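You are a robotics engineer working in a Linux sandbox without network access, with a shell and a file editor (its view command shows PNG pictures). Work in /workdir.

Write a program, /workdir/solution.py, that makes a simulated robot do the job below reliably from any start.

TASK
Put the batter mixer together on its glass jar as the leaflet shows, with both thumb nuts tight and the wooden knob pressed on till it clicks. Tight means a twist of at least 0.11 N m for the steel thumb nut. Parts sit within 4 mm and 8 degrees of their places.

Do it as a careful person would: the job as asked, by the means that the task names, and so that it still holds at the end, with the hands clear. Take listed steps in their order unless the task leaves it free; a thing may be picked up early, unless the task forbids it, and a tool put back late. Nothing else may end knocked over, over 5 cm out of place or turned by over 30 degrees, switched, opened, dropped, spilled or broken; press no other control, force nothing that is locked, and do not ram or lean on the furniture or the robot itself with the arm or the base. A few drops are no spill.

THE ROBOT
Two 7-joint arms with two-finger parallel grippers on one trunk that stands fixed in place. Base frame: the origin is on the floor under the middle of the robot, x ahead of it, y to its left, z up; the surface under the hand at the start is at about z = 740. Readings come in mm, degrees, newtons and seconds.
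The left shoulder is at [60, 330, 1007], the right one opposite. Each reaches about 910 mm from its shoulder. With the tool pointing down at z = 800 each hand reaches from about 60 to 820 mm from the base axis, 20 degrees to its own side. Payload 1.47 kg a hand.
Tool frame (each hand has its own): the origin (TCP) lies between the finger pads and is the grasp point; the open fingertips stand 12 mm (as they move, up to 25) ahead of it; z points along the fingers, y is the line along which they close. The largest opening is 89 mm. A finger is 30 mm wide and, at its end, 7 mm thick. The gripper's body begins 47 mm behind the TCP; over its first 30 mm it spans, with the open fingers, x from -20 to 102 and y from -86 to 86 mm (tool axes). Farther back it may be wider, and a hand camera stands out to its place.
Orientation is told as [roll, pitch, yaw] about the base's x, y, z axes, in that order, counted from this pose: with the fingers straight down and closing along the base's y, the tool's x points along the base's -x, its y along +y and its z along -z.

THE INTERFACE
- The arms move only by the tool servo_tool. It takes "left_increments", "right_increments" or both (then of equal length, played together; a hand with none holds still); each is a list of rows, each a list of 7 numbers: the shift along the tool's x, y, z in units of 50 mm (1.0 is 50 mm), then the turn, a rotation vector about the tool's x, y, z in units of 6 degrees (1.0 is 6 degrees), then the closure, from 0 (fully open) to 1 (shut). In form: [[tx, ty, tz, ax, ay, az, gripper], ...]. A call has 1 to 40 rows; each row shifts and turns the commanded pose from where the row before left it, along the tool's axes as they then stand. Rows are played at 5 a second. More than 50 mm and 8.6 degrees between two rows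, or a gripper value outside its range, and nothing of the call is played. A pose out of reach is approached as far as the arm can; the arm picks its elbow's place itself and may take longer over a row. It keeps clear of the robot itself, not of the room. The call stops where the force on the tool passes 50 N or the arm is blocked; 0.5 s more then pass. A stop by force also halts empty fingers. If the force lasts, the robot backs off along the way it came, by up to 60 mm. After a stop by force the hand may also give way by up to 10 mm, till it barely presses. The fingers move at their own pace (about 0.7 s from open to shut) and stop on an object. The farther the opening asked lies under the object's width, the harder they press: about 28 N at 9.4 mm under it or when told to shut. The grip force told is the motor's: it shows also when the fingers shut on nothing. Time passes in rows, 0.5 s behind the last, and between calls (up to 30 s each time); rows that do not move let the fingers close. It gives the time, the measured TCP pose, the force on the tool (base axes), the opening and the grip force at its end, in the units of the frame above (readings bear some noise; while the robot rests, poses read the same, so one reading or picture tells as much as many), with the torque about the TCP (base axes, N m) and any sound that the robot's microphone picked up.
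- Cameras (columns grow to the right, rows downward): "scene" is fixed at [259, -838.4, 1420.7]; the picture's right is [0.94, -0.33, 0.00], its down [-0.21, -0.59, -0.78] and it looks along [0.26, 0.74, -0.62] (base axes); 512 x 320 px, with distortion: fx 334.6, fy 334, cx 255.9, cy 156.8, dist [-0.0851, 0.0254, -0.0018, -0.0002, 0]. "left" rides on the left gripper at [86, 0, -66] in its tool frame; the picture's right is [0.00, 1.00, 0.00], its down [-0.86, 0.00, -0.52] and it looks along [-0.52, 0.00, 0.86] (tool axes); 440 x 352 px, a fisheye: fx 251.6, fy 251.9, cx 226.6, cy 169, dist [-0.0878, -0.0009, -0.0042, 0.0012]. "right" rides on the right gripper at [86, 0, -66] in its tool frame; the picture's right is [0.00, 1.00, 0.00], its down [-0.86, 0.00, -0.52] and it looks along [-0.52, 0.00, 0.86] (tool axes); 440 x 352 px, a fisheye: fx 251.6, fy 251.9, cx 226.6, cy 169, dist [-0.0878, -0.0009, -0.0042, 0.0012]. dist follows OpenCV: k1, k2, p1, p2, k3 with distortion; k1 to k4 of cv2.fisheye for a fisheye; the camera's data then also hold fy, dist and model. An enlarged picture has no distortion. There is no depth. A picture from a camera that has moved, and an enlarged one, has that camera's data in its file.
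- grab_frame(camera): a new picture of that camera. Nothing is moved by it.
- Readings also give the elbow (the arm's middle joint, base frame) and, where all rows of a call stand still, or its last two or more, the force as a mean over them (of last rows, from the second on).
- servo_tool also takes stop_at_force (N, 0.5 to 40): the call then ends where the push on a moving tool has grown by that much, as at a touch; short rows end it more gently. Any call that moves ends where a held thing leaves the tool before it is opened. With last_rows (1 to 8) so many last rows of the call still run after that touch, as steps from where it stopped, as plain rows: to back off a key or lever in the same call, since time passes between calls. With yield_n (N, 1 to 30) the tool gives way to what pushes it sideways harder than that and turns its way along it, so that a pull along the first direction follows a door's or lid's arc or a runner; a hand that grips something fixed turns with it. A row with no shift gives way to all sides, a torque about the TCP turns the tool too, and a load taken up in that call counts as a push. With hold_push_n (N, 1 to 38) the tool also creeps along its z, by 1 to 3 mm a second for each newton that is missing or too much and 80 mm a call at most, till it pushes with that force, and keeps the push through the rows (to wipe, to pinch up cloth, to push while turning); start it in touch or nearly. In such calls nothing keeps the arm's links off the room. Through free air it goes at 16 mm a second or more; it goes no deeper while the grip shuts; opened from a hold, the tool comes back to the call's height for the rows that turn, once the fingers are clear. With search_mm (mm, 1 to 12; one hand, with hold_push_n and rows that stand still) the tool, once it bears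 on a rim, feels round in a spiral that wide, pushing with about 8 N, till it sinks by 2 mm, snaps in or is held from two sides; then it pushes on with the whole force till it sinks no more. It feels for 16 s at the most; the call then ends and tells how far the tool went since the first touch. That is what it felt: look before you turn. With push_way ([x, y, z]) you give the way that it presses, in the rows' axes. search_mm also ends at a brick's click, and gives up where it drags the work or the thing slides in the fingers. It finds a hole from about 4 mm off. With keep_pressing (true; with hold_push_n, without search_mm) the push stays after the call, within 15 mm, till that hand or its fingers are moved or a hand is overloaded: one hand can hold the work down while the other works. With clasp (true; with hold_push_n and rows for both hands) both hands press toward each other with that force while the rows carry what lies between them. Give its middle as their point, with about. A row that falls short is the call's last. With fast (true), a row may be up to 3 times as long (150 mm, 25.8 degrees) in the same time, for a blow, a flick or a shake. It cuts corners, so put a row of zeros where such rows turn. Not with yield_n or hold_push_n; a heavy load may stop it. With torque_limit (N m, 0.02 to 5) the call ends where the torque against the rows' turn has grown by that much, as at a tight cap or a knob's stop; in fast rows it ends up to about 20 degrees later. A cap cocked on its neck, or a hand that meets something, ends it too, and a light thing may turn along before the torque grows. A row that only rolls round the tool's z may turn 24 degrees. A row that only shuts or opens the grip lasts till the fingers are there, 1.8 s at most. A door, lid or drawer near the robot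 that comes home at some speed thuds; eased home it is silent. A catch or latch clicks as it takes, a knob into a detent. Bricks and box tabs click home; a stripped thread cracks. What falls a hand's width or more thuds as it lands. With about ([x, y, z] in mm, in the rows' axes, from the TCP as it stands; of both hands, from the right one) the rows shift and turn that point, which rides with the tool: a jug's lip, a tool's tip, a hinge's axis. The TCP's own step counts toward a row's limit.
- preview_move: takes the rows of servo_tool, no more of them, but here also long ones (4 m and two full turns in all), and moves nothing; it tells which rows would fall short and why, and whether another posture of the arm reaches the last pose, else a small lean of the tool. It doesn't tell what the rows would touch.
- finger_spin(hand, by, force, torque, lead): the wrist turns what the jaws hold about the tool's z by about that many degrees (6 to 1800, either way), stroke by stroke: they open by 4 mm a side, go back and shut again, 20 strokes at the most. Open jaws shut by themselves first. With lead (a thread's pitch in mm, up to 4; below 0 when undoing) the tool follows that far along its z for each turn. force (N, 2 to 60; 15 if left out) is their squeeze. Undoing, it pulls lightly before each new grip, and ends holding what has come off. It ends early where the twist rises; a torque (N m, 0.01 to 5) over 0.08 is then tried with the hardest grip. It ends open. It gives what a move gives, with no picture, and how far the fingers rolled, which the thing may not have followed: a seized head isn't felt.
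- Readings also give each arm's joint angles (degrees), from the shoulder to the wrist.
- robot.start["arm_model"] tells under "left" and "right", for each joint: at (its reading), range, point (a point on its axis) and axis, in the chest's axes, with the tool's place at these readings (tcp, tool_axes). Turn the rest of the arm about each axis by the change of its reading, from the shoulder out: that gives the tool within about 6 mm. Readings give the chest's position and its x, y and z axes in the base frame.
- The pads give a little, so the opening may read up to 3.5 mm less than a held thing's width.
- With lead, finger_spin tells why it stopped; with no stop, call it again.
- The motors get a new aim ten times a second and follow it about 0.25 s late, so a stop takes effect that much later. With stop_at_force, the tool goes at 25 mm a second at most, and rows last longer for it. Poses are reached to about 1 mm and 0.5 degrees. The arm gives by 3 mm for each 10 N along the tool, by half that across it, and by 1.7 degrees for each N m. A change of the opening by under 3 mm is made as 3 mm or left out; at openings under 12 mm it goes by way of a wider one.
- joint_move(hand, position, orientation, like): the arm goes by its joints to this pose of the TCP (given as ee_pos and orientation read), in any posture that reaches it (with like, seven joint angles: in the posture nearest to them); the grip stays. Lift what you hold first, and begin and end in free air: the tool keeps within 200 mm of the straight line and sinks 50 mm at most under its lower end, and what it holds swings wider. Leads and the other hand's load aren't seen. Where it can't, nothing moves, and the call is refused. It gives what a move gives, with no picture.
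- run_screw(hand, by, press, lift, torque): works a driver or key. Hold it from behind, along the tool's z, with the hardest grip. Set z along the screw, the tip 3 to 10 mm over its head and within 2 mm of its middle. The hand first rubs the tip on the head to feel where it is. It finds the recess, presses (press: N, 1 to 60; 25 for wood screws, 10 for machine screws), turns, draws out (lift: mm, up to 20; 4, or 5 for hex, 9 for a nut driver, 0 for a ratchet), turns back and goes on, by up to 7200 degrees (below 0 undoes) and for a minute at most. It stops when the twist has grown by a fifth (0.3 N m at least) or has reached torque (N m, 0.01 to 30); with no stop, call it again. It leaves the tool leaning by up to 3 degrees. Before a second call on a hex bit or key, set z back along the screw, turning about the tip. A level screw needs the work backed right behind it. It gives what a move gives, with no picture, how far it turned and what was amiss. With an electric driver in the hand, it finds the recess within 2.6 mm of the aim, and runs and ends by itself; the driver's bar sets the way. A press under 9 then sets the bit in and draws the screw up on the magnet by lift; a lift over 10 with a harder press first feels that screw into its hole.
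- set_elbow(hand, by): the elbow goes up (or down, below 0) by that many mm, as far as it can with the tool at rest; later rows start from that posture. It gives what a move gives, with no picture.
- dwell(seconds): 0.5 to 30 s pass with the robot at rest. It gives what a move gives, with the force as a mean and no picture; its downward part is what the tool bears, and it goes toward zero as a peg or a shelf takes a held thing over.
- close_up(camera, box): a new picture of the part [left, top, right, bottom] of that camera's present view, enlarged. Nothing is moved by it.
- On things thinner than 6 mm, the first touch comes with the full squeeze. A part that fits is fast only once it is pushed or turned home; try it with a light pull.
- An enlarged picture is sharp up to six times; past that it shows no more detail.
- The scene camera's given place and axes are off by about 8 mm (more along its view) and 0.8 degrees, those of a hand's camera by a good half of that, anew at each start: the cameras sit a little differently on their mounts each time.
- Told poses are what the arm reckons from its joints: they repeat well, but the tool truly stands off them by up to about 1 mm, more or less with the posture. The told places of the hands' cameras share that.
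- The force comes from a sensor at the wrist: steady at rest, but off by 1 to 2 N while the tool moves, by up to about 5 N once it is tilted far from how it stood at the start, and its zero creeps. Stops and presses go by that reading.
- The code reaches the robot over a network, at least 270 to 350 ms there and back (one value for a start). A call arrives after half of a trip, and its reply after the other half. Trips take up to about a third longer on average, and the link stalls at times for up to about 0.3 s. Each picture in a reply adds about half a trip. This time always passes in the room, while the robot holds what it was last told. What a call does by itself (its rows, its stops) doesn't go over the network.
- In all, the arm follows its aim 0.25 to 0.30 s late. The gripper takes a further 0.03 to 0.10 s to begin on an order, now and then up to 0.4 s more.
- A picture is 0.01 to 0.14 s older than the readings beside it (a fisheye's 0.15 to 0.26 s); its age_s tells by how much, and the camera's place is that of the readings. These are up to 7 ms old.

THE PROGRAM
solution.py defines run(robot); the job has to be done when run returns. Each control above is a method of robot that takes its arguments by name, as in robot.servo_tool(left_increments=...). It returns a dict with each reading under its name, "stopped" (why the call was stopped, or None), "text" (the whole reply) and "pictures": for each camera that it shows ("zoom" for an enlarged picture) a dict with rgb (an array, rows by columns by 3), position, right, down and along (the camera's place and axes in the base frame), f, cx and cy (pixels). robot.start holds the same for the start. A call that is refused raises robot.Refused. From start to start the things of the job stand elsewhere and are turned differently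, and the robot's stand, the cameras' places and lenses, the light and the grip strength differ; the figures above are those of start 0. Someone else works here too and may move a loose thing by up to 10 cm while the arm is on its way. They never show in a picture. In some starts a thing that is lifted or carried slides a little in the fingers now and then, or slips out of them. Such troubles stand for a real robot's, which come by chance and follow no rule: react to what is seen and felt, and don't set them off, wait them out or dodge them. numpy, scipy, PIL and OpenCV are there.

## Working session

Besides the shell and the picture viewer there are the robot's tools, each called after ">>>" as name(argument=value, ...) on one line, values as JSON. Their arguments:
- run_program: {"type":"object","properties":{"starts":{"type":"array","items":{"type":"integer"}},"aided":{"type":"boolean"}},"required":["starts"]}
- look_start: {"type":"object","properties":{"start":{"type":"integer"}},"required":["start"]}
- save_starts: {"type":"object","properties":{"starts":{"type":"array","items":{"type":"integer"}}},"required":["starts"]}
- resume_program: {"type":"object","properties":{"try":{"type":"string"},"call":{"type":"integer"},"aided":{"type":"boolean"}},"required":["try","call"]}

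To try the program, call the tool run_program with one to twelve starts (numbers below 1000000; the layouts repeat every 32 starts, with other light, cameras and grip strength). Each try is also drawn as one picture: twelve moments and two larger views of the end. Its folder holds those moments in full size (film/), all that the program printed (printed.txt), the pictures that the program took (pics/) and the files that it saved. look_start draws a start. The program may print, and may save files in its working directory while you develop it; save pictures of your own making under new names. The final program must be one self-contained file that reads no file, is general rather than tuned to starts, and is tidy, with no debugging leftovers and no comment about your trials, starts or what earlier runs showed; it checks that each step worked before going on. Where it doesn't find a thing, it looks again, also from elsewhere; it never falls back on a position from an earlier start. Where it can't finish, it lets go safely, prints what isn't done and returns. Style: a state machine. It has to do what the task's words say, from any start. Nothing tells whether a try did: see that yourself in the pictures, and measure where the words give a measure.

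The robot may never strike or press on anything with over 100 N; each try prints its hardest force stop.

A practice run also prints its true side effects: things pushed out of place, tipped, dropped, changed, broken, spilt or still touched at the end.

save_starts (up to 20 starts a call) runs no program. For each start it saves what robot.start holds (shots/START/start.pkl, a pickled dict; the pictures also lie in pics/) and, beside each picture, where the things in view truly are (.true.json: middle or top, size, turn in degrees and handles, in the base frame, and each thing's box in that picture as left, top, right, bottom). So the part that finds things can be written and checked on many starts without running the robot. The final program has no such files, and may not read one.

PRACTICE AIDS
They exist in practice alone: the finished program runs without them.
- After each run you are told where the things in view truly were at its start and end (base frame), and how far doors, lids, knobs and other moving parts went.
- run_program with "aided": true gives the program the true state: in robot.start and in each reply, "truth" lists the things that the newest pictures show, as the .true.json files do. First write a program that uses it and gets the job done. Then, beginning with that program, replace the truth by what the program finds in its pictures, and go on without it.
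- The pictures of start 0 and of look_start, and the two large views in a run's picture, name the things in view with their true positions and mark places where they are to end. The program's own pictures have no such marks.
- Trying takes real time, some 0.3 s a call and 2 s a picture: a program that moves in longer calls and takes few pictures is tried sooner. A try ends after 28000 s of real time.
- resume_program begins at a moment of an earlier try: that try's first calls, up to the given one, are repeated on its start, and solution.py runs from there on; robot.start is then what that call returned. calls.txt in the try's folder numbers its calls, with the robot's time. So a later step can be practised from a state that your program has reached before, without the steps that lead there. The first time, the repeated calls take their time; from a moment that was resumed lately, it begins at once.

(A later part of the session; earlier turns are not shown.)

```bash
cd /workdir && cat src/70_job.py
```

```text
# ---------------------------------------------------------------- the job

class Step:
    """One step of the leaflet: a part goes on the point `at` of the part named `on`.

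    height: where it ends, over the jar's foot or else over the plate's underside. rise: from how far above
    that it is lowered. near: how close to its end it has to sink. spins: the turns at which it fits.
    over: other parts that it passes over. socket: its point that goes on.
    travel: the last of the way, which it has to be screwed or pressed. play: how far askew it may sit.
    """

    def __init__(self, label, kind, on, at, height, rise, near, spins, over=(), socket=(0, 0), travel=0, play=7):
        self.label, self.kind, self.on, self.at, self.height, self.rise = label, kind, on, at, height, rise
        self.near, self.spins, self.over, self.socket, self.travel, self.play = near, spins, over, socket, travel, play


STEPS = [
    *[Step(f"beater {i + 1}", "beater", "jar", (*at, SOCKET_TOP), SOCKET_FLOOR, 114, 8, QUARTERS)
      for i, at in enumerate(SHAFTS)],
    Step("plate", "plate", "jar", (0, 0, JAR_HEIGHT), JAR_HEIGHT, 40, 2.5, (0,), ("beater 1", "beater 2"), play=1.5),
    *[Step(f"brass gear {i + 1}", "brass gear", f"beater {i + 1}", (0, 0, BEATER_LENGTH - 6), PLATE_TOP, 28, 6, QUARTERS)
      for i in range(2)],
    Step("red gear", "red gear", "plate", (*AXLE, AXLE_TOP), PLATE_TOP, 32, 6, QUARTERS),
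    Step("bridge", "bridge", "plate", (*AXLE, STUD_TOP), SPACER_TOP, 51, 6, (0, 180)),
    *[Step(f"thumb nut {i + 1}", "thumb nut", "plate", (*at, STUD_TOP), SPACER_TOP + BRIDGE_THICK, 24, 10.5,
           range(0, 360, 30), travel=7) for i, at in enumerate(POSTS)],
    Step("crank", "crank", "red gear", (0, 0, RED_TOP - 3), PLATE_TOP + HUB_TOP, 26, 6, QUARTERS, socket=(-CRANK_ARM, 0)),
    Step("knob", "knob", "crank", (CRANK_ARM, 0, CRANK_PIN_TOP), PLATE_TOP + HUB_TOP + CRANK_THICK, 26, 10,
         range(0, 360, 15), travel=7),
]
TILES = {"left": (500, 250, 0), "right": (-500, -250)}
SURVEY_SHIFTS = ((0, 0), (-70, 90), (20, -90))
SMALL_TURNS = attitudes([0], 1, (0, -4, 4, -8, 8))
FAIR_FIT, POOR_FIT, MOST_TROUBLES, FARTHEST_SHIFT = 0.3, 0.22, 10, 130
TIGHT, TIGHT_UNHELD, STEADYING, HARDEST_PUSH = 0.2, 0.16, 10, 40


class Job:
    """The state machine. Each state is a method that returns the next one."""

    def __init__(self, robot):
        self.link, self.world, dice = Link(robot), World(), np.random.default_rng(0)
        self.arms = self.world.arms = [Arm(self.link, name, self.world, dice) for name in ("left", "right")]
        self.todo, self.troubles = list(STEPS), 0
        self.surveys, self.views, self.calibrated, self.refuted = 0, {}, set(), []
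        self.part = self.arm = self.grasp = self.opening = self.onward = self.site = None
        self.gauged, self.fastened, self.doubts, self.parked, self.astray = None, None, 0, 0, False

    def run(self):
        state = self.survey
        while state is not None:
            state = self.advance(state)

    def advance(self, state):
        try:
            return state()
        except Trouble as trouble:
            return self.recover(trouble)

    @property
    def step(self):
        return self.todo[0]

    def use(self, arm):
        """Get the other arm out of the way. If this one hems it in, this one goes first."""
        other = self.other(arm)
        if norm(other.tool[:3, 3] - other.home[:3, 3]) > 10:
            try:
                other.go(other.home)
            except Blocked:
                arm.go(arm.home)
                other.go(other.home)
        return arm

    def other(self, arm):
        return self.arms[1 - self.arms.index(arm)]

    def nearest_arm(self, thing):
        return min(self.arms, key=lambda arm: norm((thing.core - arm.chain.shoulder)[:2]))

    # -- finding things

    def survey(self):
        """Photograph the whole table and take stock of what lies on it."""
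        shift = SURVEY_SHIFTS[self.surveys % len(SURVEY_SHIFTS)]
        self.surveys += 1
        for arm in self.arms:
            self.use(arm)
            for row, y in enumerate(TILES[arm.name]):
                for x in (265, 515, 765)[::1 - 2 * (row % 2)]:
                    eye = np.array([np.clip(x + shift[0], 400, 600), np.clip(y + shift[1], -450, 450), 1160.0])
                    R = downward(0, 16 + np.degrees(np.arctan2(x - eye[0], 400)))
                    arm.go(pose(eye - R @ arm.mount[:3, 3], R), FULL_GAP)
                    self.views[x, y] = arm.look(np.array([x, y, self.world.table + 20]), 155)
        self.take_stock()
        if len(self.calibrated) < len(self.arms):
            return self.calibrate
        at_large = self.step.label not in self.world.built and all(arm.held is None for arm in self.arms)
        return self.retrieve if self.astray and at_large else self.choose

    def likeliest(self, survey, kind, allowed, count):
        """(score, thing) for the best few spots for a kind of part. A spot that has proved empty before counts for less."""
        spots = list(itertools.islice(survey.spots(kind, allowed), count + 4))
        if kind.radius < 25:
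            spots = [survey.examine(kind, spot) for spot in spots]
        spots = [(score * 0.6 ** sum(name == kind.name and norm(xy - at) < 15 for name, at in self.refuted), xy, R)
                 for score, xy, R in spots]
        best = []
        for score, xy, R in sorted(spots, key=first, reverse=True):
            if all(cdist([xy], other.cloud[:, :2]).min() > 8 for _, other in best):
                best.append((score, Thing(kind, self.world.resting(kind, xy, R), SURVEY_DOUBT)))
        return best[:count]

    def find_mixer(self):
        """Find the jar, or the plate once it lies on it, and take all that is built to stand there."""
        world, xy, lidded = self.world, map_xy(), "plate" in self.world.built
        allowed = (np.abs(xy[..., 0] - 520) < 280) & (np.abs(xy[..., 1]) < 450)
        if self.site is not None:
            allowed &= np.linalg.norm(xy - self.site, axis=-1) < FARTHEST_SHIFT
        survey = Survey(self.views, world.table + (JAR_HEIGHT - BOARD_THICK / 2) * lidded)
        found = self.likeliest(survey, kit()["plate" if lidded else "jar"], allowed, 1)[0][1]
        if len(world.built) < 2:
            world.built["jar"] = found
        world.move_mixer(pose((found.core - world.base().core) * [1, 1, 0]), SURVEY_DOUBT)

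    def take_stock(self):
        world, xy = self.world, map_xy()
        if len(world.built) < 2 or world.base().doubt:
            self.find_mixer()
        survey = Survey(self.views, world.table, world.lid())
        if world.board is None:
            world.board = survey.board(world.built["jar"].core)
            world.set_leaflet(survey.leaflet(world.board))
        allowed = (world.inside_board(xy) > -160) & ((xy - world.board[:2, 3]) @ world.board[:2, 0] > -230)
        if len(world.sheet):
            allowed &= ~footprint(np.vstack([world.sheet, world.sheet + [400, 0, 0]]), 8)
        allowed &= ~footprint(world.built["jar"].cloud, 4)
        wanted = collections.Counter([step.kind for step in self.todo if step.label not in world.built] + ["stand"] * 2)
        wanted.subtract(arm.held.kind.name for arm in self.arms if arm.held is not None)
        world.loose = [thing for thing in world.loose if thing.kind.name == "rails"]
        for name, kind in kit().items():
            for score, thing in self.likeliest(survey, kind, allowed, wanted[name]) if wanted[name] > 0 else ():
                if score > (0.5 if name == "stand" else 0.15):
                    world.loose.append(thing)
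                    allowed &= ~footprint(thing.cloud, 6)

    def calibrate(self):
        """Find out how each arm's camera and joints are off their told places, from a flat part seen from all sides."""
        for arm in self.arms:
            if arm.name in self.calibrated:
                continue
            flat = [thing for thing in self.world.loose if thing.kind.name in ("plate", "bridge")]
            if not flat:
                raise Lost("neither the plate nor the bridge was found")
            thing = min(flat, key=lambda thing: norm((thing.core - arm.chain.shoulder)[:2]))
            kind, sightings = thing.kind, []
            for _ in self.use(arm).tour(thing.core, kind.radius, 10, variety=1.0):
                view = arm.look(thing.core, kind.radius + 20)
                score, T = recognise_level(view, kind, thing.core)
                if score > 1.3 * kind.clear:
                    sightings.append((view, arm.chain.forward(arm.joints)[1:], T))
            if len(sightings) < 7:
                self.refute(thing)
            correction, zeros, T, stray = calibrate(kind, sightings)
            if stray > 1.2 or agreement([view for view, _, _ in sightings], kind.shape, T) < kind.clear:
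                raise Lost(f"the {arm.name} camera's views of the {kind.name} do not agree")
            arm.correction, arm.zeros = correction, zeros
            arm.aim = arm.tool
            self.calibrated.add(arm.name)
            self.measured(thing, T)
            for view in self.views.values():
                view.camera = view.told @ correction if view.name == arm.name else view.camera
        self.world.board = None
        self.take_stock()
        return self.choose

    def refute(self, thing):
        self.refuted.append((thing.kind.name, thing.core[:2]))
        raise Lost(f"the {thing.kind.name} is not where it seemed to be")

    def measured(self, thing, T):
        """Take note of a loose part's pose from a close look."""
        if thing.kind.name == "knob":
            T = pose(T[:3, 3], frame(T[:3, 2], Z if abs(T[2, 2]) < 0.99 else X))
        thing.T, thing.doubt = T, 0.0
        on_rails = thing.kind.name == "bridge" and T[2, 3] - self.world.support(T[:3, 3]) > 5
        if on_rails and all(other.kind.name != "rails" for other in self.world.loose):
            self.world.loose.append(Thing(kit()["rails"], T))

    def choose(self):
        """Decide what to work on. A part that might roll off the table is seen to before its turn."""
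        if not self.todo:
            return self.finish
        for arm in self.arms:
            if arm.held is not None:
                self.arm, self.part = arm, arm.held
                return self.onward
        if self.step.label in self.world.built:
            return self.check
        parts = [thing for thing in self.world.loose if self.troubles < 2 and self.world.may_roll_off(thing)]
        parts = parts or [thing for thing in self.world.loose if thing.kind.name == self.step.kind]
        if not parts:
            raise Lost(f"no {self.step.kind} was found")
        self.part = parts[0] if self.part not in parts else self.part
        return self.find

    def doubtful_beside(self, part):
        tree = cKDTree(part.cloud)
        return [thing for thing in self.world.loose if thing.doubt and tree.query(thing.cloud)[0].min() < 35]

    def find(self):
        """Measure the part, and the things close beside it, from two sides; if it does not show, from two others."""
        part, arm = self.part, self.use(self.nearest_arm(self.part))
        views = {thing: [] for thing in (part, *self.doubtful_beside(part))}
        for count, _ in enumerate(arm.tour(part.core, part.kind.radius, 4)):
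            for thing in views:
                views[thing].append(arm.look(thing.core, thing.kind.radius + 18))
            if count % 2:
                fits = {thing: scrutinise(views[thing][-2:], thing.kind, thing.core) for thing in views}
                seen = [thing for thing, (score, T) in fits.items()
                        if score > thing.kind.clear and not self.world.buries(thing.kind, T)]
                for thing in seen:
                    self.measured(thing, fits[thing][1])
                if part in seen:
                    return self.plan
        self.refute(part)

    def retrieve(self):
        """Look for the part on and in the mixer. It may have fallen there, or even into its place."""
        arm, step, world = self.arm, self.step, self.world
        self.inspect(arm, ())
        kind, jar, goals = kit().get(f"standing {step.kind}", kit()[step.kind]), world.built["jar"].T, self.goals(step)
        seat = apply(goals[0], kind.core)
        level = min(seat[2] - jar[2, 3], JAR_HEIGHT + 24)
        rings = [ring(radius, level, n=n) for radius, n in ((0, 1), (27, 6), (52, 12)) if radius + kind.radius < 95]
        places = [seat, *apply(jar, np.vstack(rings))]
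        views = list(zip(*[[arm.look(place, kind.radius + 18) for place in places] for _ in arm.tour(places[1], 60, 2)]))
        score, T = max((seek(views[0], kind, Prior(shifted(goal, step.travel * Z), (1.5, 1.5, 2, 2, 2, 2)), SMALL_TURNS[:1])
                        for goal in goals), key=first)
        self.part = Thing(kit()[step.kind], T)
        if score > 1.2 * kind.clear and self.height_in_place(self.part) is not None:
            return self.note_built()
        fits = [scrutinise(pair, kind, place) for pair, place in zip(views, places)]
        score, T = max((fit for fit in fits if not world.buries(kind, fit[1])), key=first, default=(0, None))
        if score < kind.clear:
            return self.choose
        world.loose.insert(0, self.part)
        self.measured(self.part, T)
        return self.plan

    def base_in_view(self):
        """The kind as which the mixer's base shows by now, and the parts that it is made of."""
        base = self.world.base()
        if any(step.label == "bridge" for step in self.todo):
            return base.kind, (base,)
        return kit()["bridged plate"], (base, self.world.built["bridge"])

    def locate_base(self, views, kind):
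        """(agreement, pose) of the mixer's base. The jar counts as unmoved unless the pictures speak against it."""
        base, spread = self.world.base(), (5, 5, 2, 0.5, 0.5, 5)
        score, T = seek(views, kind, Prior(base.T, spread), SMALL_TURNS)
        if score < 1.3 * kind.clear or base.doubt:
            elsewhere = recognise(views, kind, base.core, (14, 14, 3))[1]
            return max((score, T), seek(views, kind, Prior(elsewhere, spread), SMALL_TURNS), key=first)
        if kind.name == "jar":
            unmoved = track(views, kind, Prior(base.T, spread), 1.5)
            return unmoved if unmoved[0] > 0.96 * score else (score, T)
        return score, T

    def inspect(self, arm, labels):
        """Measure the mixer as far as it is built, and some of its parts closely. Gives how well each of them shows."""
        built, base, (kind, body) = self.world.built, self.world.base(), self.base_in_view()
        close, wide = {label: [] for label in labels if built[label] is not base}, []
        middle = apply(base.T, [0, 0, 8 if "plate" in built else 65])
        for _ in self.use(arm).tour(middle, 80, 2):
            wide.append(arm.look(middle, 88, body))
            for label in close:
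                close[label].append(arm.look(*self.showing(built[label]), [built[label]]))
< truncated lines 279-452 >
...                for z in (900, 960, 1040)]
        for (cost, place), swing, tilt, (cramp, grasp) in itertools.product(places, (0, -30, 30), (35, 50), grasps):
            axis = turn(Z, side + swing) @ turn(Y, tilt) @ Z
            R = frame(axis, -Z) @ frame(Z, giver.grip[2, :3]).T
            options.append((cost + abs(swing) / 40 + cramp, pose(place - R @ [0, 0, 80], R), grasp))
        for cost, T, grasp in sorted(options, key=first):
            hands = ((giver, T @ inv(giver.grip)), (taker, T @ grasp.T))
            if len(found) < 20 and all(arm.room(obstacles, S) > 25 for arm, S in hands):
                cost += sum(arm.effort(obstacles, S @ pose([0, 0, -back])) for arm, S in hands for back in (0, 60)) / 2
                if cost < np.inf and giver.elbow_room(hands[0][1], *hands[1]) > 20:
                    found.append((cost + giver.dice.random(), T, grasp))
        if not found:
            self.onward = self.park
            raise Trouble("the hands find no place to meet")
        return min(found, key=first)[1:]

    def hand_over(self):
        """Pass the beater to the other hand, which takes it by the end of its shaft."""
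        giver, taker, part = self.arm, self.other(self.arm), self.part
        T, grasp = self.meeting(giver, taker)
        self.use(giver).go(T @ inv(giver.grip))
        self.check_grip(giver)
        part.T = giver.tool @ giver.grip
        taker.go(part.T @ grasp.T @ pose([0, 0, -APPROACH]), 24)
        self.onward = self.park
        self.take(taker, grasp, (1.5, 1.5, 1.5, 1, 1, 1))
        giver.held, self.arm, self.onward = None, taker, self.fit
        giver.jaws(giver.gap + 22)
        giver.line(giver.aim @ pose([0, 0, -70]), step=10)
        self.check_grip(self.use(taker))
        return self.fit

    def release(self, arm):
        part, arm.held = arm.held, None
        part.T = arm.tool @ arm.grip
        arm.jaws(max(arm.gap + 2 * RELEASE_SPARE, 15))
        arm.line(arm.aim @ pose([0, 0, -APPROACH]), step=6)

    def park(self):
        self.lay_down(self.use(self.arm))
        self.parked += 1
        if self.parked > 2:
            raise Trouble(f"the {self.part.kind.name} had to be laid down once more")
        return self.choose

    def lay_down(self, arm):
        """Lay the held part on the board, where it can be taken again."""
        self.part = part = arm.held
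        spots = self.world.free_spots(part.kind.radius, 3)
        _, T = self.parking(arm, Obstacles(self.world, arm), spots, arm.grip, arm.width)
        if T is None:
            raise Trouble(f"there is no room to lay the {part.kind.name} down")
        self.put_down(arm, T)

    def put_down(self, arm, T):
        """Carry the held part high, for it may dangle; lower it at T till it touches, and let go."""
        part = arm.held
        for S in (arm.tool, T):
            with contextlib.suppress(Blocked):
                arm.go(arm.raised(S, part.kind.radius / 2))
        arm.go(shifted(T, (30 + part.kind.radius) * Z))
        early = arm.lower(T)
        self.release(arm)
        part.doubt = SURVEY_DOUBT
        self.world.loose.insert(0, part)
        if early > 15:
            raise Lost(f"the {part.kind.name} came down otherwise than planned")

    def way_in(self, goal):
        """The poses through which the part is lowered to a goal, from the hover on."""
        step, seat = self.step, shifted(goal, -1.2 * Z)
        if step.kind != "plate":
            return [shifted(goal, step.rise * Z), seat]
        tips = np.array([apply(self.world.built[label].T, [0, 0, BEATER_LENGTH - 3]) for label in step.over])
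        R = turn(Z, bearing(tips[1] - tips[0]))
        threaded = pose([*(tips.mean(0) - R @ [*np.mean(SHAFTS, axis=0), 0])[:2], goal[2, 3]], R)
        return [shifted(threaded, step.rise * Z), shifted(threaded, 17 * Z), shifted(goal, 14 * Z), seat]

    def fit(self):
        """Put the part in its place."""
        arm, step = self.arm, self.step
        if self.gauged is not arm:
            return self.gauge
        _, T = self.fitting(arm, Obstacles(self.world, None), arm.grip, arm.width)
        if T is None:
            self.onward = self.park
            return self.park
        hover, *way = self.way_in(T @ arm.grip)
        self.use(arm).go(hover @ inv(arm.grip))
        self.glance(arm)
        self.check_grip(arm)
        hover, *way = [T @ inv(arm.grip) for T in (hover, *way)]
        offset, self.link.sounds = arm.settle(shifted(hover, -4 * Z)), ""
        if not all(arm.sink(offset @ T, step.near) for T in way):
            arm.line(shifted(arm.aim, (hover[2, 3] - arm.aim[2, 3]) * Z), step=6)
            raise Trouble(f"the {step.kind} does not go on")
        self.release(arm)
        return self.note_built()

    def note_built(self):
        self.world.built[self.step.label], self.fastened, self.doubts = self.part, None, 0
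        return self.check

    def from_above(self, point, gap, leans=(0,)):
        """(cost, arm, pose) of each arm that can bring its fingertips down on a point of the mixer, the best first."""
        obstacles, best = Obstacles(self.world, None, self.part), []
        for arm in self.arms:
            options = []
            for side, lean in itertools.product(range(0, 360, 45), leans):
                R = downward(side, lean)
                T = pose(point - R[:, 2] * tip_length(gap), R)
                options.append((arm.effort(obstacles, T) + lean / 4 + arm.dice.random() / 2, arm, T))
            best.append(min(options, key=first))
        if min(best, key=first)[0] == np.inf:
            raise Trouble(f"no hand reaches the {self.step.kind} from above")
        return sorted((option for option in best if option[0] < np.inf), key=first)

    def steadying(self, arm, turning):
        """(cost, pose) at which shut fingers lie on the far stud, clear of the other hand turning at a pose."""
        obstacles, options = Obstacles(self.world, None), []
        stud = apply(self.world.built["plate"].T, [-self.step.at[0], self.step.at[1], STUD_TOP + 1])
        swept = np.vstack([apply(turning @ pose(R=turn(Z, spin)), hand(NUT_WIDTH + 16).points) for spin in range(0, 360, 15)])
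        for swing, roll in itertools.product(range(-60, 61, 15), (-90, 0, 90)):
            R = downward(bearing(turning[:3, 3] - stud) + swing, 84)
            T = pose(stud + R @ [PAD_HALF, 0, 10 - tip_length(0)], R @ turn(Z, roll))
            apart = hand(0).distance(apply(inv(T), swept)).min()
            if apart > 15 and obstacles.from_hand(shifted(T, 8 * Z), 0) > 4:
                cost = sum(arm.effort(obstacles, T @ pose([0, 0, -back])) for back in (0, 70)) / 2
                if cost < np.inf and arm.elbow_room(T, self.other(arm), turning) > 25:
                    options.append((cost + max(0, 30 - apart) / 5 + arm.dice.random(), T))
        return min(options, key=first, default=(np.inf, None))

    def tighten(self):
        """Screw the nut down with one hand, while the other, if it gets there, keeps the mixer from turning."""
        gap, plans = NUT_WIDTH + 2 * SPARE, []
        for cost, arm, T in self.from_above(apply(self.part.T, [0, 0, NUT_COLLAR]), gap):
            effort, rest = self.steadying(self.other(arm), T)
            plans += [(cost + effort + 5 * self.troubles, arm, T, rest), (cost + 15, arm, T, None)]
        _, self.arm, T, rest = min(plans, key=first)
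        helper = self.use(self.arm if rest is None else self.other(self.arm))
        with contextlib.nullcontext() if rest is None else helper.leaning(rest, STEADYING):
            self.arm.go(shifted(T, APPROACH * Z), gap)
            try:
                self.screw_down(self.arm, self.part, gap, TIGHT_UNHELD if rest is None else TIGHT)
            finally:
                self.arm.line(shifted(self.arm.aim, (T[2, 3] + APPROACH - self.arm.aim[2, 3]) * Z), step=6)
        return self.check

    def screw_down(self, arm, nut, gap, torque):
        """Turn the nut till it is down on the bridge and takes the twist.

        The turning jaws drag the plate about a little, so each run draws the nut back towards where it began.
        """
        seat, start, self.fastened = self.goals(self.step)[0][2, 3], nut.T[:3, 3], False
        for _ in range(10):
            nut.T = shifted(nut.T, np.clip(start - nut.T[:3, 3], -1.5, 1.5) * [1, 1, 0])
            T = pose(nut.T[:3, 3] + (NUT_COLLAR + tip_length(gap)) * Z, downward(bearing(arm.tool[:3, 0])))
            if arm.tool[2, 3] > T[2, 3] + 10 and arm.lower(arm.settle(shifted(T, 16 * Z)) @ T) > 5:
                raise Trouble("the open jaws do not go over the thumb nut")
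            arm.settle(T)
            tight = arm.spin(780, torque)
            expected = Prior(shifted(nut.T, max(seat - nut.T[2, 3], -2 * THREAD_PITCH) * Z), (1, 1, 2, 2, 2, 20))
            view = arm.look(nut.core, nut.kind.radius + 10, [nut])
            score, nut.T = seek([view], nut.kind, expected, attitudes([0], 1, nut.kind.spins))
            if score < nut.kind.clear:
                raise Trouble("the thumb nut does not show between the fingers")
            if tight and nut.T[2, 3] > seat + 3:
                arm.spin(-180, 2 * torque)
                raise Trouble("the thumb nut sticks before it is down")
            if tight:
                self.fastened = True
                return
        raise Trouble("the thumb nut does not come tight")

    def clicked(self):
        return "snap" in self.link.sounds or "click" in self.link.sounds

    def press(self):
        """Push the knob onto its pin with the shut fingers, till it clicks."""
        _, self.arm, T = self.from_above(apply(self.part.T, [0, 0, KNOB_HEIGHT]), 0, (0, 10, 20))[0]
        arm = self.use(self.arm)
        arm.go(shifted(T, 25 * Z), 0)
        offset = arm.settle(shifted(T, 8 * Z))
        arm.bear_down(offset @ T, HARDEST_PUSH, self.clicked)
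        self.part.T = shifted(self.part.T, min(0, arm.tool[2, 3] - T[2, 3]) * Z)
        arm.line(shifted(offset @ T, APPROACH * Z), step=4)
        self.fastened = self.clicked()
        if not self.fastened:
            raise Trouble("the knob has not clicked")
        return self.check

    def crank_error(self):
        """Degrees by which the crank is turned from pointing between the brass gears."""
        return wrap(bearing(self.world.built["crank"].T[:3, 0]) - bearing(-self.world.built["plate"].T[:3, 1]))

    def wind_back(self):
        """Turn the crank towards its place, with the knob loosely between the jaws."""
        crank, knob, gap, error = self.world.built["crank"], self.part, KNOB_WIDTH + 2 * SPARE, self.crank_error()
        axle, obstacles = apply(crank.T, [-CRANK_ARM, 0, 0]), Obstacles(self.world, None, knob)
        arc = [pose(axle, turn(Z, spin)) @ pose(-axle) for spin in np.linspace(0, -np.clip(error, -70, 70), 8)]
        tools = [pose(knob.core + tip_length(gap) * Z, downward(bearing(crank.T[:3, 0]) + side)) for side in (0, 180)]
        _, arm, T = min(((arm.effort(obstacles, T) + arm.effort(obstacles, arc[-1] @ T), arm, T)
                         for arm in self.arms for T in tools), key=first)
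        self.use(arm).go(shifted(T, APPROACH * Z), gap)
        offset = arm.settle(shifted(T, 25 * Z))
        if arm.lower(offset @ T) < 3:
            arm.jaws(KNOB_WIDTH + 1)
            arm.line(*[offset @ move @ T for move in arc[1:]], step=3, stop_at_force=3 * TOUCH)
            arm.jaws(gap)
            crank.T, knob.T = arc[-1] @ crank.T, arc[-1] @ knob.T
        arm.line(shifted(arm.aim, APPROACH * Z), step=6)
        raise Trouble(f"the crank stood {abs(error):.0f} degrees off and had to be turned back")

    def height_in_place(self, part):
        """How high over its end the step's part is; None unless it sits in its place, or on its way there."""
        step, goal = self.step, min(self.goals(self.step), key=lambda goal: turn_between(goal, part.T))
        off = part.core - apply(goal, part.kind.core)
        askew = angle(part.T[:3, 2], Z) if step.travel else turn_between(goal, part.T)
        return off[2] if norm(off[:2]) < 3.5 and off[2] < 2.5 + step.travel and askew < step.play else None

    def check(self):
        """See that the part sits in its place. If it twice does not, it counts as loose and is fitted anew."""
        step, self.part = self.step, self.world.built[self.step.label]
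        score = min(self.inspect(self.arm, ("crank", "knob") if step.kind == "knob" else (step.label,)).values())
        above = self.height_in_place(self.part)
        if score < FAIR_FIT or above is None:
            self.doubts += 1
            if self.doubts > 1 and self.fastened is None:
                self.part.doubt, self.astray = SURVEY_DOUBT, True
                self.world.loose.insert(0, self.world.built.pop(step.label))
            raise Trouble(f"the {step.kind} does not sit right")
        if step.travel and (above > 3 or not self.fastened):
            return self.press if step.kind == "knob" else self.tighten
        if step.kind == "knob" and abs(self.crank_error()) > 3:
            return self.wind_back
        print(f"{step.label}: in place")
        self.todo.pop(0)
        self.gauged, self.troubles, self.parked, self.astray = None, 0, 0, False
        return self.choose

    # -- endings

    def recover(self, trouble):
        print(f"{self.step.label if self.todo else 'end'}: {trouble}")
        self.gauged, self.troubles = None, self.troubles + 1
        if isinstance(trouble, Dropped):
            self.astray |= norm((trouble.place - self.world.base().core)[:2]) < 130 or self.troubles > 2
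        if self.troubles > MOST_TROUBLES:
            return self.finish
        return self.survey if isinstance(trouble, Lost) or len(self.calibrated) < 2 else self.choose

    def set_down(self, arm):
        """Lower the held part, as it hangs, onto the freest spot of the board, and let go."""
        kind, spot = arm.held.kind, self.world.free_spots(arm.held.kind.radius, 1)[0][1]
        self.put_down(arm, self.world.resting(kind, spot, (arm.tool @ arm.grip)[:3, :3]) @ inv(arm.grip))

    def finish(self):
        """Lay down what is still held, take the hands away and tell how the job stands."""
        for _, arm in itertools.product(range(2), sorted(self.arms, key=lambda arm: arm.held is not None)):
            for let_go in (self.lay_down, self.set_down):
                with contextlib.suppress(Trouble):
                    if arm.held is not None:
                        let_go(arm)
            with contextlib.suppress(Trouble):
                if arm.held is None:
                    arm.go(arm.home)
        for arm in self.arms:
            if arm.held is not None:
                print(f"The {arm.name} hand keeps the {arm.held.kind.name}: it finds no safe place for it.")
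        print("Not done: " + ", ".join(step.label for step in self.todo) if self.todo else "The mixer is put together.")


def run(robot):
    Job(robot).run()
```

```bash
cd /workdir && sed -n 275,456p src/70_job.py
```

```text
        for _ in self.use(arm).tour(middle, 80, 2):
            wide.append(arm.look(middle, 88, body))
            for label in close:
                close[label].append(arm.look(*self.showing(built[label]), [built[label]]))
        score, T = self.locate_base(wide, kind)
        if score < kind.clear:
            if base.doubt:
                self.refute(base)
            base.doubt = SURVEY_DOUBT
            raise Lost(f"the {base.kind.name} is not where it was")
        self.world.move_mixer(T @ inv(base.T), 0.0)
        self.site, scores = base.core[:2], dict.fromkeys(labels, score)
        for label, views in close.items():
            scores[label], built[label].T = self.locate(views, label)
        return scores

    def gauge(self):
        """Measure the part's place with the camera of the arm that is to put it there, if possible before it is picked."""
        arm, step = self.arm, self.step
        if min(self.inspect(arm, (step.on, *step.over)).values()) < POOR_FIT and self.troubles < 3:
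            raise Trouble(f"the place of the {step.kind} does not show well")
        self.gauged = arm
        return self.plan if arm.held is None else self.fit

    def glance(self, arm):
        """See, from just over it, that the mixer still stands where it was measured."""
        base, (kind, body) = self.world.base(), self.base_in_view()
        view = arm.look(apply(base.T, [0, 0, 8 if "plate" in self.world.built else 65]), 75, body)
        if track([view], kind, Prior(base.T, (1, 1, 1, 0.3, 0.3, 1)))[0] < 0.7 * kind.clear and self.troubles < 3:
            raise Trouble(f"the {base.kind.name} does not show where it was")

    def locate(self, views, label):
        """(agreement, pose) of a part of the mixer that is about in its place."""
        part, step = self.world.built[label], next(step for step in STEPS if step.label == label)
        goal = min(self.goals(step), key=lambda goal: turn_between(goal, part.T))
        socket, depth = np.array([*step.socket, 0]), 4 + step.travel / 2
        T = pose(apply(goal, socket) + step.travel / 2 * Z, turn(Z, bearing(part.T[:3, 0]))) @ pose(-socket)
        if part.kind.name == "beater" and "plate" not in self.world.built:
            leans = [turn(heading(side), lean) for lean in (1.2, 2.4) for side in range(0, 360, 45)]
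            return track(views, part.kind, Prior(T, (0.7, 0.7, 1, 3, 3, 10)), 1.5, leans)
        if part.kind.name == "beater":
            return seek(views, part.kind, Prior(T, (1, 1, 1, 0.3, 0.3, 10)), SMALL_TURNS, (3, 3, 1))
        starts, spread = [T], (1.5, 1.5, depth, 2, 2, 10)
        if part.kind.name == "crank":
            starts += sweep(views, part.kind.shape, socket, attitudes([0], 1, range(0, 360, 3)), apply(T, socket), (2, 2, 3), 2)
        return max((seek(views, part.kind, Prior(S, spread), SMALL_TURNS, (3, 3, depth)) for S in starts), key=first)

    def showing(self, thing):
        """Middle and radius of what shows of a part of the mixer."""
        if thing.kind.name == "beater" and "plate" in self.world.built:
            return apply(thing.T, [0, 0, BEATER_LENGTH - 8]), 20
        if thing.kind.name == "crank":
            return apply(thing.T, [-CRANK_ARM, 0, CRANK_THICK]), 2 * CRANK_ARM + 14
        return thing.core, thing.kind.radius + 8

    # -- planning

    def goals(self, step):
        """The poses at which the step's part may end."""
        anchor, base = self.world.built[step.on].T, self.world.built["jar" if step.on == "jar" else "plate"].T
        place = [*apply(anchor, step.at)[:2], base[2, 3] + step.height]
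        goals = [pose(place, turn(Z, bearing(anchor[:3, 0]) + spin)) @ pose([*-np.array(step.socket), 0])
                 for spin in step.spins]
        if step.kind == "crank":
            return [min(goals, key=lambda goal: goal[:3, 0] @ self.world.built["plate"].T[:3, 1])]
        return goals

    def fitting(self, arm, obstacles, grip, width):
        """(cost, pose) of the tool for fitting the part with this grip. A plan keeps some room in hand."""
        options = [(3 * (self.gauged not in (None, arm)), goal @ inv(grip)) for goal in self.goals(self.step)]
        return best_landing(arm, obstacles, options, width, self.step.rise, 0.7 if arm.held is None else 0.05)

    def parking(self, arm, obstacles, spots, grip, width):
        """(cost, pose) of the tool for laying the part down with this grip."""
        return best_landing(arm, obstacles, rest_options(self.world, spots, self.part.kind, grip, width), width, 30, 0.7)

    def shaft_grasp(self, arm):
        """(cost, grasp) with which an arm can stand a beater in its socket."""
        obstacles = Obstacles(self.world, None, self.part)
        grasps = [grasp for grasp in shaft_hold().usable(self.goals(self.step)[0], self.world, True) if grasp.T[1, 1] > 0.9]
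        return min(((grasp.cost + self.fitting(arm, obstacles, inv(grasp.T), grasp.width)[0], grasp)
                    for grasp in grasps), key=first)

    def plan(self):
        """Choose the arm and the grasp. A part that cannot go straight to its place is first laid down elsewhere.

        If there is no grasp at all, the things beside it that the close look did not bear out are forgotten;
        if that is no help, the part is pushed into the open.
        """
        part, world, plan = self.part, self.world, None
        obstacles = Obstacles(world, None, part)
        if part.kind.name == "beater" and not is_standing_beater(part):
            shafts = {arm: self.shaft_grasp(self.other(arm)) for arm in self.arms}
            plan, self.onward = plan_pick(world, self.arms, part, lambda arm, grasp: shafts[arm][0] + min(
                map(first, passes(inv(grasp.T), grasp.width, shafts[arm][1])), default=np.inf), True), self.hand_over
        elif part.kind.name == self.step.kind:
            plan, self.onward = plan_pick(world, self.arms, part, lambda arm, grasp: self.fitting(
                arm, obstacles, inv(grasp.T), grasp.width)[0], True), self.fit
        if plan is None:
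            spots = world.free_spots(part.kind.radius, 3)
            plan, self.onward = plan_pick(world, self.arms, part, lambda arm, grasp: self.parking(
                arm, obstacles, spots, inv(grasp.T), grasp.width)[0], False), self.park
        if plan is None and self.troubles > 1:
            self.shove()
        if plan is None:
            self.part, world.bumps = None, []
            world.loose = [thing for thing in world.loose if thing not in (part, *self.doubtful_beside(part))] + [part]
            raise Trouble(f"no grasp reaches the {part.kind.name}")
        _, self.arm, self.grasp, self.opening = plan
        if self.gauged is None and self.onward != self.park:
            self.arm = self.arm if self.onward == self.fit else self.other(self.arm)
            return self.gauge
        return self.pick

    # -- handling

    def shove(self):
        """Push a hemmed-in part along the table with the shut fingers, if there is a way."""
        part, plan = self.part, plan_shove(self.world, self.arms, self.part)
        if plan is not None:
            arm, start, end = plan
            self.use(arm).go(shifted(start, APPROACH * Z), 0)
            offset = arm.settle(shifted(start, 25 * Z))
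            if arm.lower(offset @ start) < 2:
                arm.line(offset @ end, step=3, stop_at_force=2 * TOUCH)
                arm.line(shifted(arm.aim, 5 * unit(start[:3, 3] - end[:3, 3])), step=3)
            arm.line(shifted(arm.aim, APPROACH * Z), step=8)
            self.world.loose.remove(part)
            raise Lost(f"the {part.kind.name} was hemmed in and had to be pushed aside")

    def take(self, arm, grasp, spread):
        """From just before the part: look once more, slide the open jaws over it and shut them."""
        part = self.part
        view = arm.look(part.core, part.kind.radius + 10, [part])
        score, T = seek([view], part.kind, Prior(part.T, spread, pose(part.core)), [np.eye(3)], 2 * np.array(spread[:3]))
        if score < 0.8 * part.kind.clear:
            raise (Lost if part in self.world.loose else Trouble)(f"the {part.kind.name} has shifted")
        part.T = T
        offset = arm.settle(T @ grasp.T @ pose([0, 0, 10 - APPROACH]))
        if arm.line(offset @ T @ grasp.T, step=3, stop_at_force=6) and norm((inv(arm.tool) @ T @ grasp.T)[:3, 3]) > 2:
            self.world.bumps.append(apply(arm.tool, fingertips(arm.gap)))
            arm.line(arm.tool @ pose([0, 0, -APPROACH]), step=10)
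            raise Trouble(f"the fingers met something beside the {part.kind.name}")
        arm.jaws(0)
        if not -5 < arm.gap - grasp.width < 3:
            arm.jaws(max(grasp.width, arm.gap) + 2 * SPARE)
            arm.line(arm.tool @ pose([0, 0, -APPROACH]), step=10)
            raise Trouble(f"the jaws did not get hold of the {part.kind.name}")
        slip = (inv(arm.tool) @ T @ grasp.T)[:3, 3] * [1, 0, 1]
        arm.held, arm.grip, arm.width = part, pose(slip) @ inv(grasp.T), grasp.width
        self.world.bumps.clear()

    def check_grip(self, arm):
        """Measure how the part sits in the jaws. One that cannot be made out there is to be laid down."""
        kind, expected = arm.held.kind, arm.tool @ arm.grip
        view = arm.look(apply(expected, kind.core), kind.radius + 14, [arm.held])
        score, T = track_held(view, kind, expected, arm.tool @ pose([0, 0, tip_length(arm.gap) - 6]))
        if score < FAIR_FIT:
            self.onward = self.park
            raise Trouble(f"the {kind.name} does not sit in the jaws as it should")
        arm.grip = inv(arm.tool) @ T

    def pick(self):
        arm, grasp, part = self.use(self.arm), self.grasp, self.part
        arm.go(part.T @ grasp.T @ pose([0, 0, -APPROACH]), self.opening)
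        self.take(arm, grasp, (2, 2, 0.5, 1, 1, 2))
        self.world.loose.remove(part)
        arm.line(shifted(arm.aim, APPROACH * Z), step=8)
        self.check_grip(arm)
        return self.onward

    def meeting(self, giver, taker):
        """Pose of the beater, and the taker's grasp on it, at which it can pass from hand to hand."""
        obstacles, options, found = Obstacles(self.world, None), [], []
        side = bearing(taker.chain.shoulder - giver.chain.shoulder)
        grasps = passes(giver.grip, giver.gap, self.shaft_grasp(taker)[1])
        places = [(cost / 3 + (z - 900) / 60, [*spot, z]) for cost, spot in self.world.free_spots(60, 3)
                  for z in (900, 960, 1040)]
        for (cost, place), swing, tilt, (cramp, grasp) in itertools.product(places, (0, -30, 30), (35, 50), grasps):
            axis = turn(Z, side + swing) @ turn(Y, tilt) @ Z
            R = frame(axis, -Z) @ frame(Z, giver.grip[2, :3]).T
            options.append((cost + abs(swing) / 40 + cramp, pose(place - R @ [0, 0, 80], R), grasp))
```

```bash
cd /workdir && cat src/00_head.py src/10_geometry.py src/20_shape.py src/25_parts.py
```

```text
import collections
import contextlib
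import copy
import functools
import itertools
import operator

import cv2
import numpy as np
from scipy.spatial import cKDTree
from scipy.spatial.distance import cdist
from scipy.spatial.transform import Rotation


# ---------------------------------------------------------------- geometry

X, Y, Z = np.eye(3)
QUARTERS = (0, 90, 180, 270)
first = operator.itemgetter(0)


def unit(v):
    v = np.asarray(v, float)
    return v / (np.linalg.norm(v, axis=-1, keepdims=True) + 1e-12)


def norm(v):
    return float(np.linalg.norm(v))


def turn(axis, degrees):
    """Rotation matrix about an axis."""
    return cv2.Rodrigues(unit(axis) * np.radians(degrees))[0]


def rotvec(R):
    """Rotation vector of a matrix, in degrees."""
    return Rotation.from_matrix(R).as_rotvec(degrees=True)


def pose(p=(0, 0, 0), R=np.eye(3)):
    T = np.eye(4)
    T[:3, :3], T[:3, 3] = R, p
    return T


def inv(T):
    return pose(-T[:3, :3].T @ T[:3, 3], T[:3, :3].T)


def apply(T, points):
    return np.asarray(points, float) @ T[:3, :3].T + T[:3, 3]


def shifted(T, by):
    return pose(T[:3, 3] + by, T[:3, :3])


def frame(z, x=X):
    """Rotation with this z axis and its x axis as near to x as can be."""
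    z = unit(z)
    y = np.cross(z, x)
    y = unit(y if norm(y) > 1e-6 else np.cross(z, np.roll(x, 1)))
    return np.column_stack([np.cross(y, z), y, z])


def heading(degrees):
    return np.array([np.cos(np.radians(degrees)), np.sin(np.radians(degrees)), 0.0])


def bearing(v):
    return float(np.degrees(np.arctan2(v[1], v[0])))


def angle(a, b):
    return float(np.degrees(np.arccos(np.clip(unit(a) @ unit(b), -1, 1))))


def wrap(degrees, period=360.0):
    return (degrees + period / 2) % period - period / 2


def downward(side, lean=0.0):
    """Tool pointing down, its camera towards the bearing `side` and its fingers leaning that way."""
    return frame(-Z, heading(side)) @ turn(Y, lean)


def levelled(T):
    """A pose brought down to the floor and stood upright."""
    return pose([*T[:2, 3], 0], turn(Z, bearing(T[:3, 0])))


def turn_between(A, B):
    """Degrees by which two poses are turned against each other."""
    return float(np.degrees(np.arccos(np.clip(((A[:3, :3] * B[:3, :3]).sum() - 1) / 2, -1, 1))))


def between(A, B, count):
    """Poses in equal steps along the straight way from A, ending with B."""
    shift, spin = B[:3, 3] - A[:3, 3], rotvec(A[:3, :3].T @ B[:3, :3])
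    return [pose(A[:3, 3] + share * shift, A[:3, :3] @ turn(spin, share * norm(spin)))
            for share in np.arange(1, count + 1) / count]


# ---------------------------------------------------------------- shapes

def ring(radius, z, at=(0, 0), n=40, phase=0.0):
    a = np.radians(phase) + np.arange(n) * 2 * np.pi / n
    return np.column_stack([at[0] + radius * np.cos(a), at[1] + radius * np.sin(a), np.full(n, float(z))])


def square(side, z, at=(0, 0)):
    return ring(side / 2 ** 0.5, z, at, 4, 45)


def slot(x0, x1, radius, z):
    """Outline of a bar along x with round ends."""
    a = np.radians(np.linspace(-90, 90, 13))
    end = np.column_stack([radius * np.cos(a), radius * np.sin(a), np.zeros(13)])
    return np.vstack([end + [x1, 0, z], -end + [x0, 0, z]])


def teeth(count, root, tip, root_width, tip_width, z, phase=0.0):
    foot = (root ** 2 - root_width ** 2 / 4) ** 0.5
    tooth = np.array([[foot, -root_width / 2, z], [tip, -tip_width / 2, z],
                      [tip, tip_width / 2, z], [foot, root_width / 2, z]])
    return np.vstack([tooth @ turn(Z, phase + 360 * i / count).T for i in range(count)])


class Shape:
    """A rigid thing as triangles, which hide, and points on the edges that a camera may see.

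    Each edge point has the edge's direction and the normals of the two faces that meet there.
    A sharp edge shows whenever one of them faces the camera, any other only as an outline.
    """

    def __init__(self, step):
        self.step = step
        self.triangles = np.zeros((0, 3, 3))
        self.edges = np.zeros((0, 4, 3))
        self.sharp = np.zeros(0, bool)

    def middle(self):
        return self.edges[:, 0].mean(0)

    def _edges(self, starts, ends, normals, others, sharp):
        for a, b, n, m, s in zip(starts, ends, normals, others, np.broadcast_to(sharp, len(starts))):
            count = max(1, round(norm(b - a) / self.step))
            rows = [[a + (b - a) * (i + 0.5) / count, unit(b - a), n, m] for i in range(count)]
            self.edges = np.concatenate([self.edges, rows])
            self.sharp = np.r_[self.sharp, [s] * count]

    def solid(self, rings, smooth=False, caps=(True, True)):
        """Add the body spanned by these rings; a cap that is False is buried in another body."""
        rings = np.array(rings)
        ahead = np.roll(rings, -1, axis=1)
        axis = unit(np.cross(rings[0], ahead[0]).sum(0))
        sides = unit(np.cross(ahead[:-1] - rings[:-1], rings[1:] - rings[:-1]))
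        faces = [np.broadcast_to(-axis, rings[0].shape), *sides, np.broadcast_to(axis, rings[0].shape)]
        for i in range(len(rings)):
            if (i > 0 or caps[0]) and (i < len(rings) - 1 or caps[1]):
                self._edges(rings[i], ahead[i], faces[i], faces[i + 1], (faces[i] * faces[i + 1]).sum(1) < 0.93)
        for i, side in enumerate(sides):
            self._edges(rings[i], rings[i + 1], side, np.roll(side, 1, axis=0), not smooth)
            self._faces(rings[i], ahead[i], ahead[i + 1])
            self._faces(rings[i], ahead[i + 1], rings[i + 1])
        self._faces(ahead[0], rings[0], rings[0].mean(0))
        self._faces(rings[-1], ahead[-1], rings[-1].mean(0))
        return self

    def _faces(self, *corners):
        self.triangles = np.concatenate([self.triangles, np.stack(np.broadcast_arrays(*corners), axis=1)])

    def round(self, profile, at=(0, 0), n=24, caps=(True, True)):
        """Add a turned body from (radius, z) pairs."""
        return self.solid([ring(r, z, at, n) for r, z in profile], True, caps)

    def wire(self, path, radius):
        for a, b in zip(path[:-1], path[1:]):
            T = pose(a, frame(b - a))
            self.solid([apply(T, ring(radius, z, n=8)) for z in (0, norm(b - a))], True, (False, False))
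        return self

    def hole(self, outline, normal=Z):
        """Add the mouth of a hole in a flat face."""
        normals = np.broadcast_to(normal, outline.shape)
        self._edges(outline, np.roll(outline, -1, axis=0), normals, normals, True)
        return self

    def outline(self, eye):
        """Indices of the edge points that face an eye, given in the shape's frame."""
        look = unit(eye - self.edges[:, 0])
        a, b = (look * self.edges[:, 2]).sum(1), (look * self.edges[:, 3]).sum(1)
        shown = np.where(self.sharp, np.maximum(a, b) > 0.02, a * b < 0)
        return np.flatnonzero(shown & (np.abs((look * self.edges[:, 1]).sum(1)) < 0.95))

    def hides(self, eye, points):
        """Which points, given in the shape's frame, lie behind it as seen from the eye."""
        a, b, c = (self.triangles - eye).transpose(1, 0, 2)
        normal = np.cross(b - a, c - a)
        depth = (normal * a).sum(1)
        front = depth < 0
        a, b, c, normal, depth = a[front], b[front], c[front], normal[front], depth[front]
        rays = points - eye
        inside = (rays @ np.cross(a, b).T <= 0) & (rays @ np.cross(b, c).T <= 0) & (rays @ np.cross(c, a).T <= 0)
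        short = rays - 0.6 * unit(rays)
        return (inside & (short @ normal.T < depth)).any(1)


# ---------------------------------------------------------------- the kit (mm)
# Each part has its origin in the middle of its underside and z along the way it goes on.
# The jar and the plate share their x and y: the bridge runs along x, the beaters stand at -y.

SHAFTS = ((-26, -16), (26, -16))
POSTS = ((-50, 9), (50, 9))
AXLE = (0, 9)
JAR_HEIGHT, SOCKET_TOP, SOCKET_FLOOR = 110, 24, 8
PLATE_TOP, SPACER_TOP, AXLE_TOP, STUD_TOP = 6, 19, 28, 40
BRIDGE_THICK, NUT_THICK, GEAR_THICK = 8, 14, 12
HUB_TOP, RED_TOP = 38, 54
CRANK_ARM, CRANK_THICK, CRANK_PIN_TOP = 23, 14, 30
BEATER_LENGTH, KNOB_HEIGHT, KNOB_WIDTH = 126, 36, 25
NUT_WIDTH, NUT_COLLAR, THREAD_PITCH = 26.1, 4, 1.0
BRASS_TEETH, BRASS_PHASE, RED_TEETH, RED_PHASE = 14, 7.7, 28, 3.8
BOARD_THICK, BOARD_HALF = 12, np.array([170, 430])
LEAFLET_WIDTH, LEAFLET_HEIGHT, LEAFLET_LEAN = 420, 297, 27


def jar_shape():
    shape = Shape(2.5)
    for at in SHAFTS:
        shape.round([(8, 6), (8, SOCKET_TOP)], at, caps=(False, True)).hole(ring(5.2, SOCKET_TOP, at, 20))
    for radius, z in ((60.9, JAR_HEIGHT), (55.8, JAR_HEIGHT), (61.7, 7.5)):
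        shape.hole(ring(radius, z, n=64))
    return shape


def beater_shape():
    shape = Shape(2).round([(1, 0), (2.9, 2), (2.9, 18)], n=12, caps=(True, False))
    shape.round([(4.4, 18), (4.4, 107.2)], n=12)
    shape.solid([square(5.9, 107.2), square(5.9, 121.3), square(2.4, BEATER_LENGTH)], caps=(False, True))
    loop = np.array([[3.8, 0, 21.5], [14, 0, 23.6], [18.6, 0, 27], [20.1, 0, 31.7], [20.1, 0, 59.2], [3.8, 0, 80]])
    for quarter in range(4):
        shape.wire(loop @ turn(Z, 90 * quarter).T, 1.35)
    return shape


def bridge_outline(z):
    return slot(-48.8, 48.8, 14, z)


def plate_shape(bridged=False):
    shape = Shape(2.5).solid([ring(63, 0), ring(63, PLATE_TOP)], True)
    if bridged:
        shape.solid([bridge_outline(SPACER_TOP + z) + [*AXLE, 0] for z in (0, BRIDGE_THICK)], True)
    for at in SHAFTS:
        shape.hole(ring(4.8, PLATE_TOP, at, 20))
    for at in POSTS:
        shape.round([(7, PLATE_TOP), (7, SPACER_TOP)], at, 20, (False, True))
        shape.round([(3, SPACER_TOP), (3, STUD_TOP - 1.5), (2, STUD_TOP)], at, 12, (False, True))
    return shape.round([(5, PLATE_TOP), (5, AXLE_TOP - 1.5), (3.5, AXLE_TOP)], AXLE, 16, (False, True))


def brass_shape():
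    shape = Shape(1.2).solid([teeth(BRASS_TEETH, 10.5, 12.7, 2.7, 1.2, z, BRASS_PHASE) for z in (0, GEAR_THICK)], True)
    return shape.hole(square(6.8, GEAR_THICK)).hole(square(6.8, 0), -Z)


def red_shape():
    shape = Shape(1.8).solid([teeth(RED_TEETH, 22.6, 24.7, 3.1, 1.3, z, RED_PHASE) for z in (0, GEAR_THICK)], True)
    shape.round([(9, GEAR_THICK), (9, HUB_TOP - 1.2), (8, HUB_TOP)], n=32, caps=(False, True))
    return shape.solid([square(10, HUB_TOP), square(10, RED_TOP - 3), square(7, RED_TOP)], caps=(False, True))


def bridge_shape():
    shape = Shape(2).solid([bridge_outline(z) for z in (0, BRIDGE_THICK)], True)
    for x, _ in POSTS:
        shape.hole(ring(3.55, BRIDGE_THICK, (x, 0), 16))
    return shape.hole(ring(9.6, BRIDGE_THICK, n=32))


def nut_shape():
    shape = Shape(1.2).solid([ring(13.5, z, n=12) for z in (NUT_COLLAR, NUT_THICK)])
    shape.round([(7, 0), (7, NUT_COLLAR)], caps=(True, False))
    return shape.hole(ring(3.83, NUT_THICK, n=12)).hole(ring(3.83, 0, n=12), -Z)


def crank_shape():
    shape = Shape(1.5).solid([slot(-23.9, 23.9, 11, z) for z in (0, CRANK_THICK)], True)
    shape.hole(square(10.25, CRANK_THICK, (-CRANK_ARM, 0)))
    return shape.round([(3, CRANK_THICK), (3, CRANK_PIN_TOP - 1.2), (2, CRANK_PIN_TOP)], (CRANK_ARM, 0), 16, (False, True))


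def knob_shape():
    return Shape(1.5).round([(9, 0), (9, 17), (12.5, 21), (12.5, 31), (8, KNOB_HEIGHT)], n=32)


def stand_shape():
    return Shape(1.5).round([(12, 0), (12, 16)], n=32).hole(ring(4.6, 16, n=16))


def rails_shape():
    """The two rails on which the bridge is laid out, in the bridge's frame."""
    shape = Shape(2)
    for x in (-28, 28):
        shape.solid([square(1, z) * [5, 36, 1] + [x, 0, 0] for z in (-8, 0)])
    return shape


def drum(radius):
    """A gear's wheel without its teeth."""
    return Shape(1.5).round([(radius, 0), (radius, GEAR_THICK)], n=32)


def attitudes(tilts, bearings, spins=(0,)):
    """Rotations that tip z by each tilt towards each of so many bearings, after each spin about z."""
    return [turn(Z, 360 * i / bearings) @ turn(Y, tilt) @ turn(Z, spin)
            for tilt in tilts for i in range(bearings if tilt % 180 else 1) for spin in spins]


class Kind:
    """What is known of one kind of part.

    core: height of its middle on its own axis. lies: the ways in which it is looked for.
    plain: its shape as seen from afar. phases, spins: turns about its axis for a first and a last fit.
    bulk: points that its edges leave out. clear: the agreement with a picture from which it counts as seen.
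    """

    def __init__(self, name, shape, colour, core, lies, plain=None, phases=(0,), spins=(0,), bulk=(), clear=0.42):
        self.name, self.shape, self.colour, self.lies = name, shape, colour, lies
        self.plain, self.phases, self.spins, self.clear = plain or shape, phases, spins, clear
        self.core = np.array([0.0, 0.0, core])
        points = np.vstack([shape.edges[:, 0], *bulk])
        self.cloud = points[np.unique(np.round(points / 2.5), axis=0, return_index=True)[1]]
        self.radius = float(np.linalg.norm(self.cloud - self.core, axis=1).max())


@functools.cache
def kit():
    level = attitudes([0], 1, range(0, 360, 6))
    any_side = attitudes([0, 180], 1) + attitudes([20, 160], 8) + attitudes([40, 60, 80, 100, 120, 140], 18)
    one_side = attitudes([0], 1) + attitudes([20], 8) + attitudes([40, 60, 85], 18)
    brass_pitch, red_pitch = 360 / BRASS_TEETH, 360 / RED_TEETH
    kinds = [
        Kind("jar", jar_shape(), "green", 12, level, clear=0.3,
             bulk=[ring(61, z, n=64) for z in range(0, JAR_HEIGHT, 8)]),
        Kind("plate", plate_shape(), "grey", 6, level,
             bulk=[ring(r, PLATE_TOP, n=r) for r in range(8, 60, 8)] + [ring(55, -5.5)]),
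        Kind("red gear", red_shape(), "red", 9, one_side, drum(23.7).round([(9, GEAR_THICK), (9, HUB_TOP)]),
             np.arange(3) * red_pitch / 3, np.arange(7) * red_pitch),
        Kind("bridge", bridge_shape(), "green", 4, level[:30]),
        Kind("crank", crank_shape(), "green", 9,
             [turn(Z, yaw) @ turn(Y, tilt) for yaw in range(0, 360, 10) for tilt in (0, 22, -22)]),
        Kind("brass gear", brass_shape(), "yellow", 6, one_side, drum(12),
             np.arange(4) * brass_pitch / 4, np.arange(7) * brass_pitch),
        Kind("beater", beater_shape(), "grey", 63, attitudes([92, 106], 72, (0, 45)), spins=range(0, 90, 15), clear=0.34),
        Kind("thumb nut", nut_shape(), "grey", 8, any_side, spins=range(0, 30, 6)),
        Kind("knob", knob_shape(), "wood", 20,
             attitudes([0, 180], 1) + attitudes([25], 8) + attitudes([50, 80, 110], 24)),
        Kind("stand", stand_shape(), "wood", 12, level[:1]),
        Kind("rails", rails_shape(), None, -4, ()),
        Kind("standing beater", beater_shape(), None, 63, attitudes([0, 10, 20, 30], 16, (0, 22, 45, 68)),
             spins=range(0, 90, 15), clear=0.34),
        Kind("bridged plate", plate_shape(True), None, 6, level),
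    ]
    return {kind.name: kind for kind in kinds}
```

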